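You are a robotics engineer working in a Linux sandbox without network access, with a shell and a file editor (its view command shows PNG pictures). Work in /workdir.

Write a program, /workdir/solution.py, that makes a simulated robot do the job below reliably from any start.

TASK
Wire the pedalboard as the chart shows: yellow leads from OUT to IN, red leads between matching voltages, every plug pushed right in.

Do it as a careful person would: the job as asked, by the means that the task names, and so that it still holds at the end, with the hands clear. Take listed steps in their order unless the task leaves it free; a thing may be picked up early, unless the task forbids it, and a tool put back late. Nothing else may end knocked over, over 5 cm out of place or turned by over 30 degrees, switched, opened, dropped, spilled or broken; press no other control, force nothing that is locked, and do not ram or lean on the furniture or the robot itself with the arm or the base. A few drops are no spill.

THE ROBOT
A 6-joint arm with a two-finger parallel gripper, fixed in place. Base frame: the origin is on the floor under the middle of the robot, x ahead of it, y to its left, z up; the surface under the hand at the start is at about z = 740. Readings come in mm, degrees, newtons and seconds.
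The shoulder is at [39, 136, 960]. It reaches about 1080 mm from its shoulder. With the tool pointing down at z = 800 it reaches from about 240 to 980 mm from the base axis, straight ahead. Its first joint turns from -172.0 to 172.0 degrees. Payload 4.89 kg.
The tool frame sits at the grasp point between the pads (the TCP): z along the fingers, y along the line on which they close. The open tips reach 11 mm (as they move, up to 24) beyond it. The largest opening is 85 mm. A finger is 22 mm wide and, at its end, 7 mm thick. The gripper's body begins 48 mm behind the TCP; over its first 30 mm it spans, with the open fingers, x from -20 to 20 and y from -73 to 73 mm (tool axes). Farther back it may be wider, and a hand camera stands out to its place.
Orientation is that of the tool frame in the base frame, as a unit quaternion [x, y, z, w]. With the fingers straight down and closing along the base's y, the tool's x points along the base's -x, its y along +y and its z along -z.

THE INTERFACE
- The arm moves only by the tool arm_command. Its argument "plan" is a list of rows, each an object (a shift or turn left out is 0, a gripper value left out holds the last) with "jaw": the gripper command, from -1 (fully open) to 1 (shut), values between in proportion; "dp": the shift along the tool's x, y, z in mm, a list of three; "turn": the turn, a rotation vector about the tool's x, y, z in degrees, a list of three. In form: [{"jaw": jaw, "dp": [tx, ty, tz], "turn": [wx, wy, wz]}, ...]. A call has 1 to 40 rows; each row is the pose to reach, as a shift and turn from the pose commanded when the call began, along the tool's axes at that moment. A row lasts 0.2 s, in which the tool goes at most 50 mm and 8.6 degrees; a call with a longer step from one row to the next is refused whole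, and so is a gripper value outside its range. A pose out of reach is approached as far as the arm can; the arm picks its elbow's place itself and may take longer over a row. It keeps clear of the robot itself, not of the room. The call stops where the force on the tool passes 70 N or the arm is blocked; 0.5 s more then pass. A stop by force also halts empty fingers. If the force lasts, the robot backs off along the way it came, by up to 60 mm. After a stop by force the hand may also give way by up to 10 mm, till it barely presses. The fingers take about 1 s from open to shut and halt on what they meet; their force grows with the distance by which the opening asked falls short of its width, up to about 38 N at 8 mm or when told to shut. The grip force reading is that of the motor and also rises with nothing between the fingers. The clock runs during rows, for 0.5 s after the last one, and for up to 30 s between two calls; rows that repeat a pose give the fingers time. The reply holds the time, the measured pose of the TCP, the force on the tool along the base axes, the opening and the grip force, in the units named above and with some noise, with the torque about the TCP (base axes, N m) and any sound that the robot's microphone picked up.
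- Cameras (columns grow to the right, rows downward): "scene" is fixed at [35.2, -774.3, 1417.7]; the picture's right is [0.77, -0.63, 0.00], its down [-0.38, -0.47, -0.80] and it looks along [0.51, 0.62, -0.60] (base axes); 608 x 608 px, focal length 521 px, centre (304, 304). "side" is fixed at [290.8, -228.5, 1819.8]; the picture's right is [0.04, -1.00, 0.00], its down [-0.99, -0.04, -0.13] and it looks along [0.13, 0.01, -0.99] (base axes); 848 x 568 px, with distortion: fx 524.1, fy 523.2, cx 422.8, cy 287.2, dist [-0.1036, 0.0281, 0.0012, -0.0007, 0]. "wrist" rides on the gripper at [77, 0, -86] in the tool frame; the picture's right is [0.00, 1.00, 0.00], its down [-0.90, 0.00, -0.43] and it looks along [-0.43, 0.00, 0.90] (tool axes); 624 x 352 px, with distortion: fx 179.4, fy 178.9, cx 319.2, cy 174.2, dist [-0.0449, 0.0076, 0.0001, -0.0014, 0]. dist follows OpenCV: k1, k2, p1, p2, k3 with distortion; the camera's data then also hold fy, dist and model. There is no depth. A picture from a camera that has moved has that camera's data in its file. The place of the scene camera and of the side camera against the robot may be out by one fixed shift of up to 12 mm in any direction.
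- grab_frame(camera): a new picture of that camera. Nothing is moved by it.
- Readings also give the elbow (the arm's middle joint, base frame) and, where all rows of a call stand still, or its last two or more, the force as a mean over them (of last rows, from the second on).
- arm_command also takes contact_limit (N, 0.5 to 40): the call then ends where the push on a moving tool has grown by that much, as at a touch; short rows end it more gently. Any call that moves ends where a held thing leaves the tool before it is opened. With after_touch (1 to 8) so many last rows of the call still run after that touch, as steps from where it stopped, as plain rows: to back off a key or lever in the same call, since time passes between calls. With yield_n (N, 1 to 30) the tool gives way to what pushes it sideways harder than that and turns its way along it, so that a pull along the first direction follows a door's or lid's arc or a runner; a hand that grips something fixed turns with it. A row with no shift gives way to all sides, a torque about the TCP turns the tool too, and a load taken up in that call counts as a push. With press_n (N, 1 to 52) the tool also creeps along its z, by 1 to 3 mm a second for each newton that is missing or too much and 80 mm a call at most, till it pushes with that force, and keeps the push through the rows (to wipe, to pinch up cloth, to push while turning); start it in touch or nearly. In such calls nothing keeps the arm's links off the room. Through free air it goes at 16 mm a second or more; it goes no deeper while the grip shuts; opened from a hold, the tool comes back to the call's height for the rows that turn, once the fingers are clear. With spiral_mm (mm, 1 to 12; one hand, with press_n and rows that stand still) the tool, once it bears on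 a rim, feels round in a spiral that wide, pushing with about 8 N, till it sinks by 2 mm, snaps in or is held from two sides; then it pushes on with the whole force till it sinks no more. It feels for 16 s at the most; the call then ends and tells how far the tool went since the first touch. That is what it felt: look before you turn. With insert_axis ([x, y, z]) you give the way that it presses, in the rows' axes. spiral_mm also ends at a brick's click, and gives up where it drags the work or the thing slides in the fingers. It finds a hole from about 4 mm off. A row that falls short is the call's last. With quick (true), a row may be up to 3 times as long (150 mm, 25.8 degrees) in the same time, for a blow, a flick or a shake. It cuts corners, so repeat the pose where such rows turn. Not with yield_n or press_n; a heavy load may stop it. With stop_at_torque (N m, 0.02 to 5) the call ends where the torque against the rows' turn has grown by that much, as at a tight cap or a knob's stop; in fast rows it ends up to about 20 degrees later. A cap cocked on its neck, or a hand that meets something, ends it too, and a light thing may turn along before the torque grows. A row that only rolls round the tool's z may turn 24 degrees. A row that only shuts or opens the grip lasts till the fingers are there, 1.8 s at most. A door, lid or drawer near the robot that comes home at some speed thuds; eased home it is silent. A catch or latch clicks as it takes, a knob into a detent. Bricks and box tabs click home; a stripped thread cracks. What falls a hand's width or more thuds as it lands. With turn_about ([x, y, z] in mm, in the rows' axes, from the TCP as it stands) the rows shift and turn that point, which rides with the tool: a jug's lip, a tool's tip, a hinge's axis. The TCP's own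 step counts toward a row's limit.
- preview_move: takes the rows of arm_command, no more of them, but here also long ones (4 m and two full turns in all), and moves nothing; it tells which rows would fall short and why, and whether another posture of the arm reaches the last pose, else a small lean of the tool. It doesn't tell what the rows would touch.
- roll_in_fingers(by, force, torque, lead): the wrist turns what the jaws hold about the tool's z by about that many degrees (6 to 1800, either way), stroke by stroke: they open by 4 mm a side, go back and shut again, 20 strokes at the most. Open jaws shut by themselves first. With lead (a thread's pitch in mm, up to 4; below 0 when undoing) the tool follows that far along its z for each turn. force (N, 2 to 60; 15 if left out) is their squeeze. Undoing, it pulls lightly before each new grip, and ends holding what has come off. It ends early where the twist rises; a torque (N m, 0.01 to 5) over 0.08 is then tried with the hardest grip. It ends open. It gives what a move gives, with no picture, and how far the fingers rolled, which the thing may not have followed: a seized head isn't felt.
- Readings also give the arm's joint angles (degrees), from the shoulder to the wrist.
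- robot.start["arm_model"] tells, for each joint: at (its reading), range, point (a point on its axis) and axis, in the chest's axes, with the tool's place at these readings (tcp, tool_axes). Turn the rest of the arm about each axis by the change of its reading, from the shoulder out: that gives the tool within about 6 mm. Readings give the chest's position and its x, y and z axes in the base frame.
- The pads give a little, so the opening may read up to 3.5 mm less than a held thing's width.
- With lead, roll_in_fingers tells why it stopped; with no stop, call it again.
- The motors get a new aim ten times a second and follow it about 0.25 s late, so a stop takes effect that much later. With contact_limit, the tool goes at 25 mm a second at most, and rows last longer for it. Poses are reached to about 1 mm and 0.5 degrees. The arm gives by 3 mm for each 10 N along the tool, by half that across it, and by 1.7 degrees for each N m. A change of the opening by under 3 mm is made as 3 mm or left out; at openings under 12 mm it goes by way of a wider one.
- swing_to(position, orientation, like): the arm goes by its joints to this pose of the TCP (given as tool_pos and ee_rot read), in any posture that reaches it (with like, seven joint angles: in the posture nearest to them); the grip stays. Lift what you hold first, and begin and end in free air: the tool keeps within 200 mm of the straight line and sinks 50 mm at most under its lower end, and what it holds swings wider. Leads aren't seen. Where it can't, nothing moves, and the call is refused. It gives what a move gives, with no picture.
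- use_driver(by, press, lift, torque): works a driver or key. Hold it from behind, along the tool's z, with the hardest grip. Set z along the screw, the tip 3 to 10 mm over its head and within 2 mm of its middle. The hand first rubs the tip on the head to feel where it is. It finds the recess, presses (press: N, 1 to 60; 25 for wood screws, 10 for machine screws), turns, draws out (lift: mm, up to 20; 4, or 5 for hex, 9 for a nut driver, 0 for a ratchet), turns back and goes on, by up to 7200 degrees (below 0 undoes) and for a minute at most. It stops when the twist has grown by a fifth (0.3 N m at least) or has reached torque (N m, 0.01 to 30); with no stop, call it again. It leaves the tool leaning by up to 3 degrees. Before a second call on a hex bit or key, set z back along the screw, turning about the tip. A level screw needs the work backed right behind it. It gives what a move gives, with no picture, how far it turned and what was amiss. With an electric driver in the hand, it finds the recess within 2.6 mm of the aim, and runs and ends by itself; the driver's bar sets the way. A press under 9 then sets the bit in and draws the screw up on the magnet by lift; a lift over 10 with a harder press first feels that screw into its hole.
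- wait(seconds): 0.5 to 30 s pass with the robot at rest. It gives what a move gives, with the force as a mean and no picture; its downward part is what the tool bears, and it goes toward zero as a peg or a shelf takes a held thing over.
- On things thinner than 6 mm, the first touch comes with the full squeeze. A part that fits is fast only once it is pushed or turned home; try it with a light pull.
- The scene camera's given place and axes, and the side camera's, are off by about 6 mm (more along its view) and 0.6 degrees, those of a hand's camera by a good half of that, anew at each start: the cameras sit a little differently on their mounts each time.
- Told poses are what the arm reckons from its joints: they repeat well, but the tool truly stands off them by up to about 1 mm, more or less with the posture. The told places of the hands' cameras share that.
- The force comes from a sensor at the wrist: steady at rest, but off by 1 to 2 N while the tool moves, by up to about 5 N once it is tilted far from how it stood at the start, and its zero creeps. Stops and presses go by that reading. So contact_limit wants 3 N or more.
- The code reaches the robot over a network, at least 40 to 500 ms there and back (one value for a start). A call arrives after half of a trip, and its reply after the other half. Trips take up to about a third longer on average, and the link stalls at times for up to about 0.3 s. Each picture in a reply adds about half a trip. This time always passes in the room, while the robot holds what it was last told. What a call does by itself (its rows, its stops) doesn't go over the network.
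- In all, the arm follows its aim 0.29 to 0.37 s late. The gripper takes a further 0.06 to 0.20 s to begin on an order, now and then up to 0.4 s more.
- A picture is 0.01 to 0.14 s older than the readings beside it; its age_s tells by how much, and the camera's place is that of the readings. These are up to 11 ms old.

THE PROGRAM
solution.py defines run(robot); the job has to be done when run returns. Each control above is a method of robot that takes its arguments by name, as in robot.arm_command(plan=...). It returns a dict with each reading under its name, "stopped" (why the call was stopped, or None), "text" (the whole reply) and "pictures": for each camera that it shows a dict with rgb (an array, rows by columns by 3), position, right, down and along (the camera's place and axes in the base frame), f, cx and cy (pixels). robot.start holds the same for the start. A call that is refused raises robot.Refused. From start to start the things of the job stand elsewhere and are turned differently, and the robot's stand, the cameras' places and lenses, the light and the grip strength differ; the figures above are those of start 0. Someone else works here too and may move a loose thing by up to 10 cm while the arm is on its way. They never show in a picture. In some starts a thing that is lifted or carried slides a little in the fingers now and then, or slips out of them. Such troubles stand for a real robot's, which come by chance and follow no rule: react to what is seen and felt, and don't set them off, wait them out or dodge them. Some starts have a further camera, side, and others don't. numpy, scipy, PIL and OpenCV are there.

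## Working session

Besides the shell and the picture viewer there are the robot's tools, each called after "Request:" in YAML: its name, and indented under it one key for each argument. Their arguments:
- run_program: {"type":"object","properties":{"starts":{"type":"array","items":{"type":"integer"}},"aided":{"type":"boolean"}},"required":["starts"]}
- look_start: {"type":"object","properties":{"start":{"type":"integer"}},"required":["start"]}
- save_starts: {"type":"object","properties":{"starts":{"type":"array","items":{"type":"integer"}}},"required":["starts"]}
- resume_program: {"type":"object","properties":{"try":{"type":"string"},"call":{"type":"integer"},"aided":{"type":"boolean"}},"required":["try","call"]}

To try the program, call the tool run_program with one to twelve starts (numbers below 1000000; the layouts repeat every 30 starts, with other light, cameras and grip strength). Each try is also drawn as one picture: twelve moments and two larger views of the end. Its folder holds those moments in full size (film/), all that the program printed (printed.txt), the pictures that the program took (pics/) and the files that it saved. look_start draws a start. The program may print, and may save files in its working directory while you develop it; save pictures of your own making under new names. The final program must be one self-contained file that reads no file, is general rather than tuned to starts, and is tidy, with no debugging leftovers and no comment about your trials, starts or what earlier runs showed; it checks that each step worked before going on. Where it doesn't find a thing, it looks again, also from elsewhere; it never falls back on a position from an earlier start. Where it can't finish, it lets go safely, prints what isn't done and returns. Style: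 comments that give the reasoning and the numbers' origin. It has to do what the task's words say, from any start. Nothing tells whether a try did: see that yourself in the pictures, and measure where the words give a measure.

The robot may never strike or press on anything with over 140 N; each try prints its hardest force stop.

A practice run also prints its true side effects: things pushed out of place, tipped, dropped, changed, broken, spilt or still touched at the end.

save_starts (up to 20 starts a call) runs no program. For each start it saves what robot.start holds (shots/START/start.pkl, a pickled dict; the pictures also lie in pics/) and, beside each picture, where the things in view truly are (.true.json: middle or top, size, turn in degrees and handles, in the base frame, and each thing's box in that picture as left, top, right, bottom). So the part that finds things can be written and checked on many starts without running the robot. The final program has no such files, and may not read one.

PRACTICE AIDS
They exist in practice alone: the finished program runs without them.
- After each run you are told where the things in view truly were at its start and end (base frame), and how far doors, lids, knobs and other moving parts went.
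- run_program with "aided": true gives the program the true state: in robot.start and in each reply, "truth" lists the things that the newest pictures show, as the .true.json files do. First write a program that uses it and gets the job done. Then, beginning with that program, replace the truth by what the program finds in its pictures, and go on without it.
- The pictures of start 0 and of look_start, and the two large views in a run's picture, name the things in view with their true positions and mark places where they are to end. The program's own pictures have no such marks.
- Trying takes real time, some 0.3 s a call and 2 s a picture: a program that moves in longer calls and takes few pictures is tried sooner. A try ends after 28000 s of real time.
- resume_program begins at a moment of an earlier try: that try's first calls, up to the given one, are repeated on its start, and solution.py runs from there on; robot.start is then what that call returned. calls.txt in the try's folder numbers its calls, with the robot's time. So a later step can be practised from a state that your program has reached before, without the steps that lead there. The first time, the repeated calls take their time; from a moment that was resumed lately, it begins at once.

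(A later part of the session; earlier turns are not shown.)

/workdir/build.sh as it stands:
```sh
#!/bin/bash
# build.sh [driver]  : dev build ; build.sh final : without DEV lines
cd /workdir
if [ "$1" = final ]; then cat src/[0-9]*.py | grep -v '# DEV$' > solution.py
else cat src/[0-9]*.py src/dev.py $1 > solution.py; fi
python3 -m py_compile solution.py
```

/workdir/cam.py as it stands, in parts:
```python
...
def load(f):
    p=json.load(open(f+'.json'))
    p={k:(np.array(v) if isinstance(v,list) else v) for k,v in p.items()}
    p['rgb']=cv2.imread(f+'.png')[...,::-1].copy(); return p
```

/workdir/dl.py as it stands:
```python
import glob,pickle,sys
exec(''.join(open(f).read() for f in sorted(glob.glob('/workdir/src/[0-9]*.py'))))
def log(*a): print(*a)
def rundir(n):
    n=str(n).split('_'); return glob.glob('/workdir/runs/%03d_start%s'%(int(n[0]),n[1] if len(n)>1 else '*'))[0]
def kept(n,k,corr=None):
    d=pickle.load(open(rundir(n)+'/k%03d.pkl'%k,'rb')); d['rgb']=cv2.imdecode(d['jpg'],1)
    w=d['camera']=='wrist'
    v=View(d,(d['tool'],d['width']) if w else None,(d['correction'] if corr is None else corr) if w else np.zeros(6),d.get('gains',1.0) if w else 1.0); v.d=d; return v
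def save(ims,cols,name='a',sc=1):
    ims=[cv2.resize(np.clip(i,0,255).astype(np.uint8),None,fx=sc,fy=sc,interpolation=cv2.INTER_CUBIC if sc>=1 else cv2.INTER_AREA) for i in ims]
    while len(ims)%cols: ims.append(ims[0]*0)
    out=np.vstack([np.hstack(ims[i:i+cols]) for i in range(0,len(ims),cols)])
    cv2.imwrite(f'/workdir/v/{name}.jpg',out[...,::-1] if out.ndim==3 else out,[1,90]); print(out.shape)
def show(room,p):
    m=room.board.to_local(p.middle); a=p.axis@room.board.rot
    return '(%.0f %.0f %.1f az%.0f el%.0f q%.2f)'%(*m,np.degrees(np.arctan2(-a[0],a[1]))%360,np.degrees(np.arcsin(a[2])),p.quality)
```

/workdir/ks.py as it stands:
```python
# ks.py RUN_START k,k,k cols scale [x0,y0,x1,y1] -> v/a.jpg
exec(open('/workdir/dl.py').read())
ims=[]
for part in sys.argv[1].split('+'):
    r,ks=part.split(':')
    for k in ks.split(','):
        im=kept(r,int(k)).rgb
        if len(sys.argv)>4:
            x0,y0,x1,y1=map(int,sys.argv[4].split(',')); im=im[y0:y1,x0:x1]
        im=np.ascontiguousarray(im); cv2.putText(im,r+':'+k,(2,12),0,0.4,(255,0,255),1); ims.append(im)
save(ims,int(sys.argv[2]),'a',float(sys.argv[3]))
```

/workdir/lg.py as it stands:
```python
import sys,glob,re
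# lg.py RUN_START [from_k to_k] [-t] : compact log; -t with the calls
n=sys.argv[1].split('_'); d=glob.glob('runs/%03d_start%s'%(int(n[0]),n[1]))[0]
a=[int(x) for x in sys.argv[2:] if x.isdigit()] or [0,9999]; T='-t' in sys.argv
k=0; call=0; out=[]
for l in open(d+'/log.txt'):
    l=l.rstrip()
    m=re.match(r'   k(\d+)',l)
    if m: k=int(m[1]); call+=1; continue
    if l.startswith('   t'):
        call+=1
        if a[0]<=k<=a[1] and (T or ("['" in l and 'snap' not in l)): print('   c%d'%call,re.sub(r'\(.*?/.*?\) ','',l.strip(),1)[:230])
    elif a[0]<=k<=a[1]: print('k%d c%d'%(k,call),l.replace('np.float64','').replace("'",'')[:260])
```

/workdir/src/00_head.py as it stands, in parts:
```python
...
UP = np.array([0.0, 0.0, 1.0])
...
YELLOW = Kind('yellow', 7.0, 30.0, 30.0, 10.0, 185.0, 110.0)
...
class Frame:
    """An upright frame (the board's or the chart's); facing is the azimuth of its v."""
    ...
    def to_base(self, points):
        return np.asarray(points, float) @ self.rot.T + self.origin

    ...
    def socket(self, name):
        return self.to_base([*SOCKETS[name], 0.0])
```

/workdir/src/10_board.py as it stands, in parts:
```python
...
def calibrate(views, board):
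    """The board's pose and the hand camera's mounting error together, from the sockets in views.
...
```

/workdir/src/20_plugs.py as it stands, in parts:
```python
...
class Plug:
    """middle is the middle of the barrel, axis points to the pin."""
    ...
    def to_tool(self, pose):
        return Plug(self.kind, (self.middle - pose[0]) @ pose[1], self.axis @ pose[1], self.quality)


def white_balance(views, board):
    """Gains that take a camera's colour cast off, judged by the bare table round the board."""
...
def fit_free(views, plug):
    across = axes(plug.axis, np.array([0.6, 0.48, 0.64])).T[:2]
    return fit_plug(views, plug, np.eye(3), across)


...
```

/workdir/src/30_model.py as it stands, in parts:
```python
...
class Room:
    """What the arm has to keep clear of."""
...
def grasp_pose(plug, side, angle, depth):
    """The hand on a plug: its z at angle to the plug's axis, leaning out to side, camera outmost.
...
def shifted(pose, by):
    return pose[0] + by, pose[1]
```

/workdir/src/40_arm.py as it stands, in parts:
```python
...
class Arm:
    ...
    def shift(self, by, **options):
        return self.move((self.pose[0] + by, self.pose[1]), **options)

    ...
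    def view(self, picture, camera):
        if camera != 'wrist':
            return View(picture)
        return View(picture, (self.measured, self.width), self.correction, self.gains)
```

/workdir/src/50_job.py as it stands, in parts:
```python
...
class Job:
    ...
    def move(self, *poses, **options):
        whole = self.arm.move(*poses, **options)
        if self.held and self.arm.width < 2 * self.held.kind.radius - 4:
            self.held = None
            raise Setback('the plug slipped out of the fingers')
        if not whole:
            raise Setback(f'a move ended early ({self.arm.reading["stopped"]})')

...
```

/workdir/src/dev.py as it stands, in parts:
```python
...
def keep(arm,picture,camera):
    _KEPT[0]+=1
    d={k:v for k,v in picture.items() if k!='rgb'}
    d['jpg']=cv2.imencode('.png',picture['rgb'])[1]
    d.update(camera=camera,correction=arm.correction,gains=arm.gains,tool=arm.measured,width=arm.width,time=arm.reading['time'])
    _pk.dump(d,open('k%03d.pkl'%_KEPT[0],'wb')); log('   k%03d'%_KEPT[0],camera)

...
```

View /workdir/v/a.jpg

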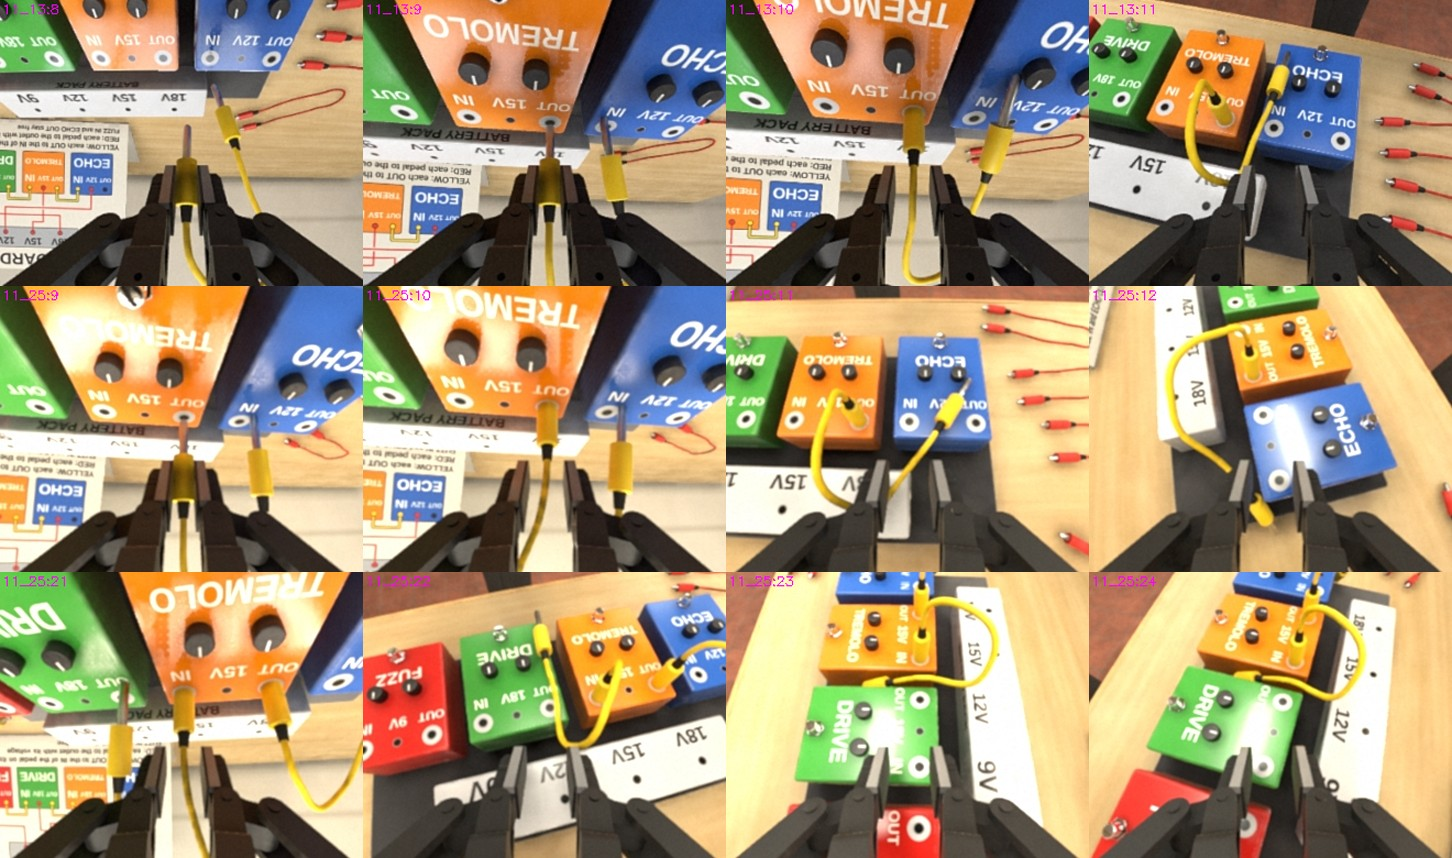

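```bash
cd /workdir && sed -i "s/l.strip(),1)/l.strip(),count=1)/" lg.py
cat > mkres.py <<'E'
# mkres.py RUN_START : prelude for resumed drivers (board, camera, chart from the run's first pictures)
exec(open('/workdir/dl.py').read())
r=sys.argv[1]; s=int(r.split('_')[1])%30
o,f,co,cf=pickle.load(open('boards.pkl','rb'))[s]
V=[kept(r,k) for k in (1,2,3,4)]; b,corr,n,e=calibrate(V,Frame(o,f)); g=white_balance(V,b)
print(f'''
def resumed(robot):
    job=Job(robot); job.room=Room(Frame({b.origin.tolist()},{b.facing}),Frame({co.tolist()},{cf}))
    job.arm.correction=np.array({corr.tolist()}); job.arm.gains=np.array({g.tolist()},np.float32)
    job.arm.opening=0.0 if job.arm.width<16 else job.arm.width
    return job
def nominal(kind,angle):
    p=Plug(kind,np.array([600.,0,750]),np.array([1.,0,0])); return p.to_tool(grasp_pose(p,UP,angle,kind.radius-.7))
''')
E
python3 mkres.py 11_25 > d_res.py; cat >> d_res.py <<'E'
def run(robot):
    job=resumed(robot); arm=job.arm; room=job.room; job.held=nominal(YELLOW,36); b=room.board
    arm.shift(UP*60,settle=1)
    for i,w in enumerate((1,2,2,3,4,6,10)):
        robot.wait(seconds=w); r=robot.grab_frame(camera='wrist'); keep(arm,r['pictures']['wrist'],'wrist')
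        A=job.held.to_base(arm.measured)
        T=[t for t in r['truth'] if t['name']=='yellow patch plug' and np.linalg.norm(np.array(t['middle'])-A.middle)<200]
        if i==0: log(T)
        log('T',r['time'],[((np.array(t['middle'])-A.face)@b.rot).round(1).tolist() for t in T])
    print('.')
E
./build.sh d_res.py
```

```text
(no output)
```

Request:
resume_program:
  try: "011_start25"
  call: 18
  aided: true

```text
start 25: the program crashed; ended at 40 s after 3 calls; force stops 0; side effects: wk patch lead1 a is still touched; picture: runs/012_start25/film.png
truly, at the start (base frame, mm): yellow patch lead middle [576.0, -375.0, 744.0]; yellow patch plug middle [520.0, -314.0, 747.0], turned 48.0 degrees; yellow patch plug middle [557.0, -295.0, 747.0], turned -169.0 degrees; yellow patch lead middle [641.0, -381.0, 744.0]; yellow patch plug middle [638.0, -298.0, 747.0], turned 8.0 degrees; yellow patch plug middle [679.0, -307.0, 747.0], turned 151.0 degrees; yellow patch lead middle [802.0, -382.0, 744.0]; yellow patch plug middle [756.0, -313.0, 747.0], turned 39.0 degrees; yellow patch plug middle [796.0, -300.0, 747.0], turned -178.0 degrees; red power lead middle [500.0, 353.0, 742.0]; red power plug middle [461.0, 265.0, 746.0], turned 1.0 degrees; red power plug middle [502.0, 256.0, 746.0], turned 155.0 degrees; red power lead middle [593.0, 379.0, 742.0]; red power plug middle [584.0, 283.0, 746.0], turned 19.0 degrees; red power plug middle [625.0, 288.0, 746.0], turned 173.0 degrees; red power lead middle [679.0, 407.0, 742.0]
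truly, at the end (base frame, mm): yellow patch lead middle [691.0, 143.0, 1031.0]; yellow patch plug middle [680.0, 105.0, 981.0], turned 1.0 degrees; yellow patch plug middle [690.0, 141.0, 933.0], turned -5.0 degrees; yellow patch lead middle [641.0, -381.0, 744.0]; yellow patch plug middle [638.0, -298.0, 747.0], turned 8.0 degrees; yellow patch plug middle [679.0, -307.0, 747.0], turned 151.0 degrees; yellow patch lead middle [802.0, -382.0, 744.0]; yellow patch plug middle [756.0, -313.0, 747.0], turned 39.0 degrees; yellow patch plug middle [796.0, -300.0, 747.0], turned -178.0 degrees; red power lead middle [500.0, 353.0, 742.0]; red power plug middle [461.0, 265.0, 746.0], turned 1.0 degrees; red power plug middle [502.0, 256.0, 746.0], turned 155.0 degrees; red power lead middle [593.0, 379.0, 742.0]; red power plug middle [584.0, 283.0, 746.0], turned 19.0 degrees; red power plug middle [625.0, 288.0, 746.0], turned 173.0 degrees; red power lead middle [679.0, 407.0, 742.0]
Traceback (most recent call last):
  File "solution.py", line 1469, in run
    T=[t for t in r['truth'] if t['name']=='yellow patch plug' and np.linalg.norm(np.array(t['middle'])-A.middle)<200]
                                                                                           ~^^^^^^^^^^
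KeyError: 'middle'
```

```bash
cd /workdir && python3 -c "
import json,glob
d=json.load(open(glob.glob('shots/2/pics/*scene.true.json')[0]))
d=d if isinstance(d,list) else d.get('things',d)
print(d[1])"; sed -i "s/t\['middle'\]/next(t[k] for k in t if k.startswith(('mid','cent','pos')))/g" d_res.py; ./build.sh d_res.py
```

```text
{'name': 'yellow patch plug', 'centre': [578.0, -481.0, 747.0], 'size': [14.0, 14.0, 70.0], 'yaw': 2.0, 'tilt': 90, 'foot_top_z': [740.0, 754.0], 'box': [323, 458, 335, 503]}
```

Request:
resume_program:
  try: "011_start25"
  call: 18
  aided: true

```text
start 25: the program crashed; ended at 40 s after 3 calls; force stops 0; side effects: wk patch lead1 a is still touched; picture: runs/013_start25/film.png
truly, at the start (base frame, mm): yellow patch lead middle [576.0, -375.0, 744.0]; yellow patch plug middle [520.0, -314.0, 747.0], turned 48.0 degrees; yellow patch plug middle [557.0, -295.0, 747.0], turned -169.0 degrees; yellow patch lead middle [641.0, -381.0, 744.0]; yellow patch plug middle [638.0, -298.0, 747.0], turned 8.0 degrees; yellow patch plug middle [679.0, -307.0, 747.0], turned 151.0 degrees; yellow patch lead middle [802.0, -382.0, 744.0]; yellow patch plug middle [756.0, -313.0, 747.0], turned 39.0 degrees; yellow patch plug middle [796.0, -300.0, 747.0], turned -178.0 degrees; red power lead middle [500.0, 353.0, 742.0]; red power plug middle [461.0, 265.0, 746.0], turned 1.0 degrees; red power plug middle [502.0, 256.0, 746.0], turned 155.0 degrees; red power lead middle [593.0, 379.0, 742.0]; red power plug middle [584.0, 283.0, 746.0], turned 19.0 degrees; red power plug middle [625.0, 288.0, 746.0], turned 173.0 degrees; red power lead middle [679.0, 407.0, 742.0]
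truly, at the end (base frame, mm): yellow patch lead middle [691.0, 143.0, 1031.0]; yellow patch plug middle [680.0, 105.0, 981.0], turned 1.0 degrees; yellow patch plug middle [690.0, 141.0, 933.0], turned -5.0 degrees; yellow patch lead middle [641.0, -381.0, 744.0]; yellow patch plug middle [638.0, -298.0, 747.0], turned 8.0 degrees; yellow patch plug middle [679.0, -307.0, 747.0], turned 151.0 degrees; yellow patch lead middle [802.0, -382.0, 744.0]; yellow patch plug middle [756.0, -313.0, 747.0], turned 39.0 degrees; yellow patch plug middle [796.0, -300.0, 747.0], turned -178.0 degrees; red power lead middle [500.0, 353.0, 742.0]; red power plug middle [461.0, 265.0, 746.0], turned 1.0 degrees; red power plug middle [502.0, 256.0, 746.0], turned 155.0 degrees; red power lead middle [593.0, 379.0, 742.0]; red power plug middle [584.0, 283.0, 746.0], turned 19.0 degrees; red power plug middle [625.0, 288.0, 746.0], turned 173.0 degrees; red power lead middle [679.0, 407.0, 742.0]
Traceback (most recent call last):
  File "solution.py", line 1471, in run
    log('T',r['time'],[((np.array(next(t[k] for k in t if k.startswith(('mid','cent','pos'))))-A.face)@b.rot).round(1).tolist() for t in T])
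            ~^^^^^^^^
KeyError: 'time'
```

```bash
cd /workdir && grep -v "^   " runs/013_start25/log.txt | cut -c1-400; python3 ks.py 13_25:1,3,5,7 4 1.1 150,40,480,350
```

```text
[{'name': 'yellow patch plug', 'centre': [680.0, 105.0, 981.0], 'size': [14.0, 14.0, 70.0], 'yaw': 1.0, 'tilt': 1, 'foot_top_z': [946.0, 1016.0]}, {'name': 'yellow patch plug', 'centre': [690.0, 142.0, 933.0], 'size': [14.0, 14.0, 70.0], 'yaw': -5.0, 'tilt': 11, 'foot_top_z': [897.0, 969.0]}]Traceback (most recent call last):
  File "/workdir/ks.py", line 7, in <module>
    im=kept(r,int(k)).rgb
       ~~~~^^^^^^^^^^
  File "<string>", line 7, in kept
FileNotFoundError: [Errno 2] No such file or directory: '/workdir/runs/013_start25/k003.pkl'
```

View /workdir/v/a.jpg

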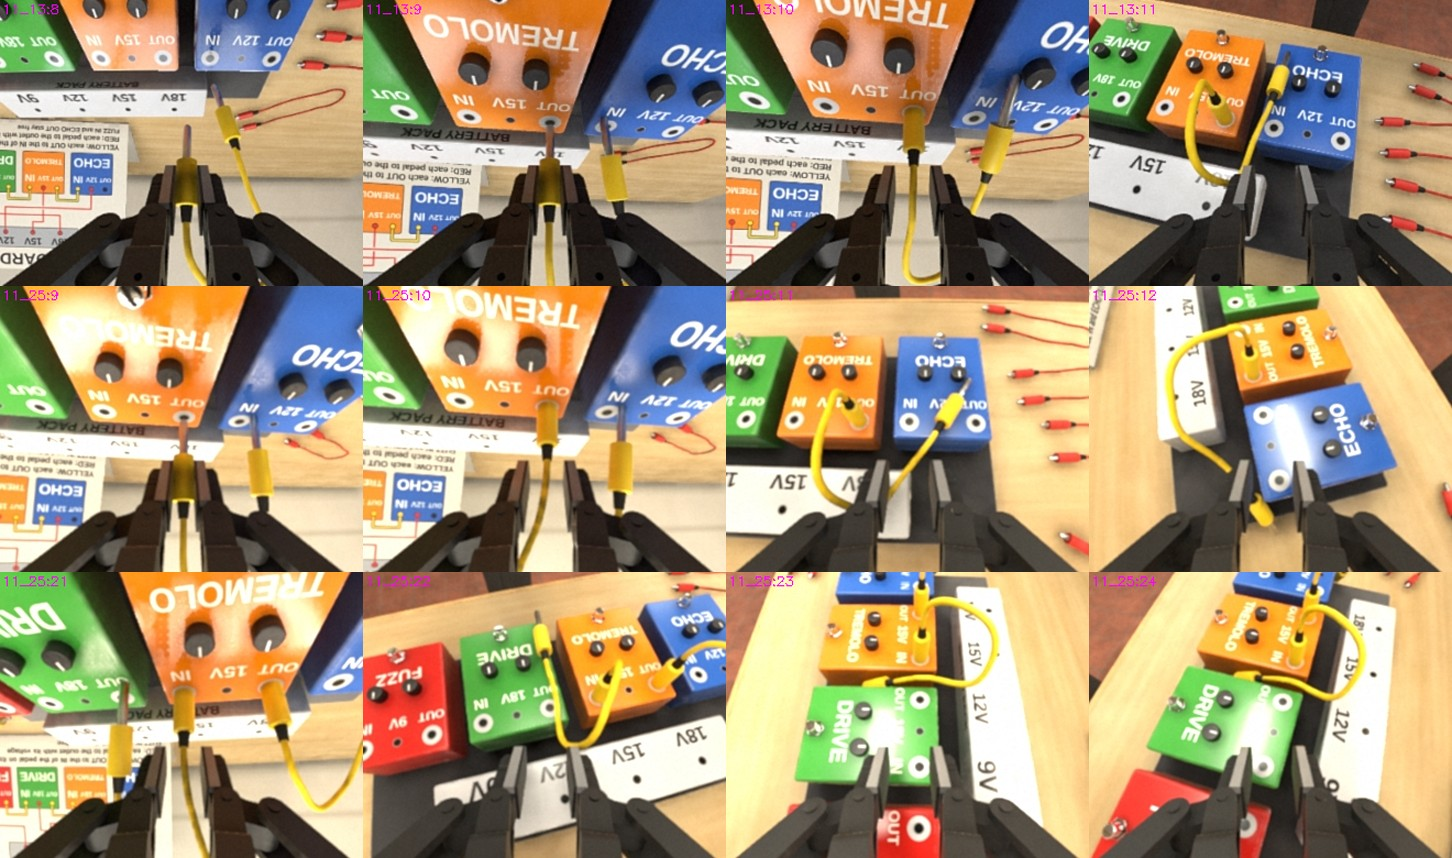

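```bash
cd /workdir && python3 mkres.py 11_25 > d_res.py; cat >> d_res.py <<'E'
def run(robot):
    job=resumed(robot); arm=job.arm; room=job.room; job.held=nominal(YELLOW,36); b=room.board
    def see(tag):
        r=robot.grab_frame(camera='wrist'); keep(arm,r['pictures']['wrist'],'wrist'); v=arm.view(r['pictures']['wrist'],'wrist')
        A=job.held.to_base(arm.measured)
        T=[t for t in r['truth'] if t['name']=='yellow patch plug' and 15<np.linalg.norm(np.array(t['centre'])-A.middle)<200]
        t=min(T,key=lambda t:np.linalg.norm(np.array(t['centre'])-A.middle)); c=np.array(t['centre'])
        p=fit_free([v],Plug(YELLOW,c+10*UP,-UP))
        tip=c+35*p.axis
        log('T',tag,'relA',((c-A.face)@b.rot).round(1),'tilt',t['tilt'],'fit err',((p.middle+10*p.axis-c)@b.rot).round(1),'ax',np.degrees((p.axis@b.rot)[:2]).round(1),'tip-hole',((tip-b.socket('ECHO IN'))@b.rot).round(1))
        return tip
    for w in (1,2,4,8,15):
        robot.wait(seconds=w); tip=see(w)
    S=b.socket('ECHO IN')
    arm.shift(S+6*UP-tip,step=12,settle=8); tip=see('near')
    arm.shift(S+6*UP-tip,step=12,settle=8); tip=see('near')
    base=shifted(arm.pose,S+6*UP-tip)
    for d in ((0,0),(2,0),(-2,0),(0,2),(0,-2),(0,-4),(4,0)):
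        p=shifted(base,b.rot@[*d,0])
        arm.move(p,step=10,settle=8); see(('up',d))
        arm.move(shifted(p,-24*UP),step=4,settle=3); see(('down',d))
        arm.move(p,step=10)
    print('.')
E
./build.sh d_res.py
```

```text
(no output)
```

Request:
resume_program:
  try: "011_start25"
  call: 18
  aided: true

```text
start 25: the program ran to its end; ended at 127 s after 49 calls; force stops 0; side effects: wk patch lead1 a is still touched; picture: runs/014_start25/film.png
truly, at the start (base frame, mm): yellow patch lead middle [576.0, -375.0, 744.0]; yellow patch plug middle [520.0, -314.0, 747.0], turned 48.0 degrees; yellow patch plug middle [557.0, -295.0, 747.0], turned -169.0 degrees; yellow patch lead middle [641.0, -381.0, 744.0]; yellow patch plug middle [638.0, -298.0, 747.0], turned 8.0 degrees; yellow patch plug middle [679.0, -307.0, 747.0], turned 151.0 degrees; yellow patch lead middle [802.0, -382.0, 744.0]; yellow patch plug middle [756.0, -313.0, 747.0], turned 39.0 degrees; yellow patch plug middle [796.0, -300.0, 747.0], turned -178.0 degrees; red power lead middle [500.0, 353.0, 742.0]; red power plug middle [461.0, 265.0, 746.0], turned 1.0 degrees; red power plug middle [502.0, 256.0, 746.0], turned 155.0 degrees; red power lead middle [593.0, 379.0, 742.0]; red power plug middle [584.0, 283.0, 746.0], turned 19.0 degrees; red power plug middle [625.0, 288.0, 746.0], turned 173.0 degrees; red power lead middle [679.0, 407.0, 742.0]
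truly, at the end (base frame, mm): yellow patch lead middle [679.0, 127.0, 943.0]; yellow patch plug middle [663.0, 90.0, 894.0], turned 3.0 degrees; yellow patch plug middle [676.0, 127.0, 845.0], turned -6.0 degrees; yellow patch lead middle [641.0, -381.0, 744.0]; yellow patch plug middle [638.0, -298.0, 747.0], turned 8.0 degrees; yellow patch plug middle [679.0, -307.0, 747.0], turned 151.0 degrees; yellow patch lead middle [802.0, -382.0, 744.0]; yellow patch plug middle [756.0, -313.0, 747.0], turned 39.0 degrees; yellow patch plug middle [796.0, -300.0, 747.0], turned -178.0 degrees; red power lead middle [500.0, 353.0, 742.0]; red power plug middle [461.0, 265.0, 746.0], turned 1.0 degrees; red power plug middle [502.0, 256.0, 746.0], turned 155.0 degrees; red power lead middle [593.0, 379.0, 742.0]; red power plug middle [584.0, 283.0, 746.0], turned 19.0 degrees; red power plug middle [625.0, 288.0, 746.0], turned 173.0 degrees; red power lead middle [679.0, 407.0, 742.0]
.
```

```bash
cd /workdir && grep -v "^   " runs/014_start25/log.txt | cut -c1-200
```

```text
T 1 relA [-41.   14.6 -42.9] tilt 8 fit err [-2.8  6.5 -5.4] ax [ 8.9 -0.3] tip-hole [-12.5  13.8  32.5]
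T 2 relA [-37.   12.7 -42.9] tilt 11 fit err [-2.7  9.4 -6.8] ax [11.4 -1.9] tip-hole [-7.  10.9 32.8]
T 4 relA [-37.   12.7 -42.9] tilt 11 fit err [-2.5  9.3 -6.4] ax [10.4  0.9] tip-hole [-7.6 12.7 32.7]
T 8 relA [-37.   12.7 -42.9] tilt 11 fit err [-2.6  9.7 -7. ] ax [12.5 -5.4] tip-hole [-6.3  8.8 33.1]
T 15 relA [-37.   12.7 -42.9] tilt 11 fit err [-2.7  9.9 -7.1] ax [11.9 -3.5] tip-hole [-6.6 10.  32.9]
T near relA [-38.2  13.5 -43.1] tilt 10 fit err [-2.2  9.  -6.6] ax [10.8 -0.3] tip-hole [-2.1  3.   5.7]
T near relA [-40.3  16.2 -43.2] tilt 10 fit err [-3.2 11.5 -8. ] ax [9.8 2.1] tip-hole [-2.8  4.5  5.6]
T ('up', (0, 0)) relA [-38.3  13.8 -43.9] tilt 10 fit err [-4.4 10.  -6.5] ax [7.3 5.1] tip-hole [ 0.8 -0.6  5.5]
T ('down', (0, 0)) relA [-37.5  12.5 -26. ] tilt 10 fit err [-1.5  7.6 -3.7] ax [10.2  1.1] tip-hole [ 3.6 -4.  -0.4]
T ('up', (2, 0)) relA [-37.8  12.8 -43.5] tilt 10 fit err [-2.6  8.6 -5.6] ax [9.5 3.9] tip-hole [ 4.2 -2.3  5.6]
T ('down', (2, 0)) relA [-38.1  12.9 -24.9] tilt 10 fit err [-2.8  8.8 -5. ] ax [8.4 3. ] tip-hole [ 3.5 -2.9  0.5]
T ('up', (-2, 0)) relA [-36.4  13.6 -43.6] tilt 11 fit err [-3.7 10.5 -7.9] ax [12.  -2.9] tip-hole [ 3.7 -5.5  5.9]
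T ('down', (-2, 0)) relA [-38.1  13.8 -19.8] tilt 10 fit err [-2.   6.8 -3.6] ax [7.6 6.9] tip-hole [-1.   0.5  5.6]
T ('up', (0, 2)) relA [-40.2  10.6 -44. ] tilt 11 fit err [-2.1  9.5 -6.8] ax [12.4 -4.2] tip-hole [ 1.9 -7.3  6. ]
T ('down', (0, 2)) relA [-40.2  10.9 -19.7] tilt 11 fit err [-1.   5.5 -2.9] ax [10.6  1.2] tip-hole [ 0.8 -4.   5.7]
T ('up', (0, -2)) relA [-38.   13.  -44.5] tilt 11 fit err [-2.1  9.6 -6.6] ax [10.6  1.5] tip-hole [ 2.9 -5.8  4.7]
T ('down', (0, -2)) relA [-38.   12.9 -21. ] tilt 11 fit err [-1.4  6.1 -2.7] ax [10.6  1.4] tip-hole [ 2.9 -5.9  4.7]
T ('up', (0, -4)) relA [-38.   14.3 -44.5] tilt 11 fit err [-2.6 10.2 -7.1] ax [11.6 -0.6] tip-hole [ 3.5 -7.1  4.8]
T ('down', (0, -4)) relA [-38.5  13.5 -24.8] tilt 10 fit err [-3.1  9.3 -5.4] ax [8.5 4.4] tip-hole [ 1.6 -5.   0.6]
T ('up', (4, 0)) relA [-38.1  13.8 -44.4] tilt 11 fit err [-2.2  9.7 -7. ] ax [9.7 3.3] tip-hole [ 6.3 -1.6  4.6]
T ('down', (4, 0)) relA [-38.3  13.6 -21.4] tilt 11 fit err [-1.3  6.  -3.7] ax [10.5  1.7] tip-hole [ 6.8 -2.6  4.7]
```

```bash
cd /workdir && python3 ks.py 14_25:8,9,11,12,13,15,17,19,21,20 5 2.6 330,95,440,225
```

```text
(676, 1430, 3)
```

View /workdir/v/a.jpg

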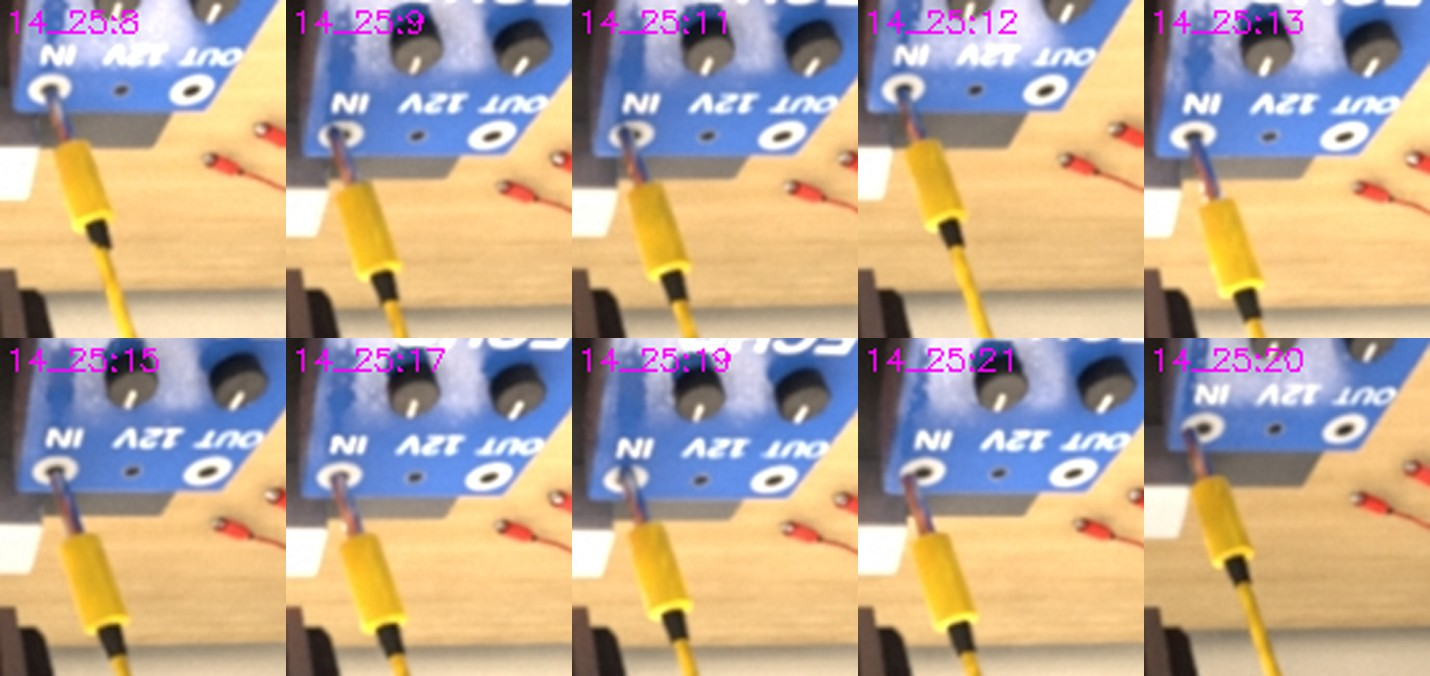

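```bash
cd /workdir && ls && wc -l src/*.py && cat build.sh
```

```text
__pycache__
boards.pkl
build.sh
cam.py
d_force.py
d_none.py
d_res.py
d_seat.py
d_survey.py
dl.py
ks.py
lg.py
lib0.py
m.py
m2.py
m3.py
m4.py
mkres.py
mont.py
o0.txt
o1.txt
pics
runs
shots
solution.py
src
start0
t1.py
t2.py
t3.py
t4.py
t5.py
t6.py
v
  108 src/00_head.py
  201 src/10_board.py
  251 src/20_plugs.py
  222 src/30_model.py
  165 src/35_plan.py
   78 src/40_arm.py
  405 src/50_job.py
   23 src/dev.py
 1453 total
#!/bin/bash
# build.sh [driver]  : dev build ; build.sh final : without DEV lines
cd /workdir
if [ "$1" = final ]; then cat src/[0-9]*.py | grep -v '# DEV$' > solution.py
else cat src/[0-9]*.py src/dev.py $1 > solution.py; fi
python3 -m py_compile solution.py
```

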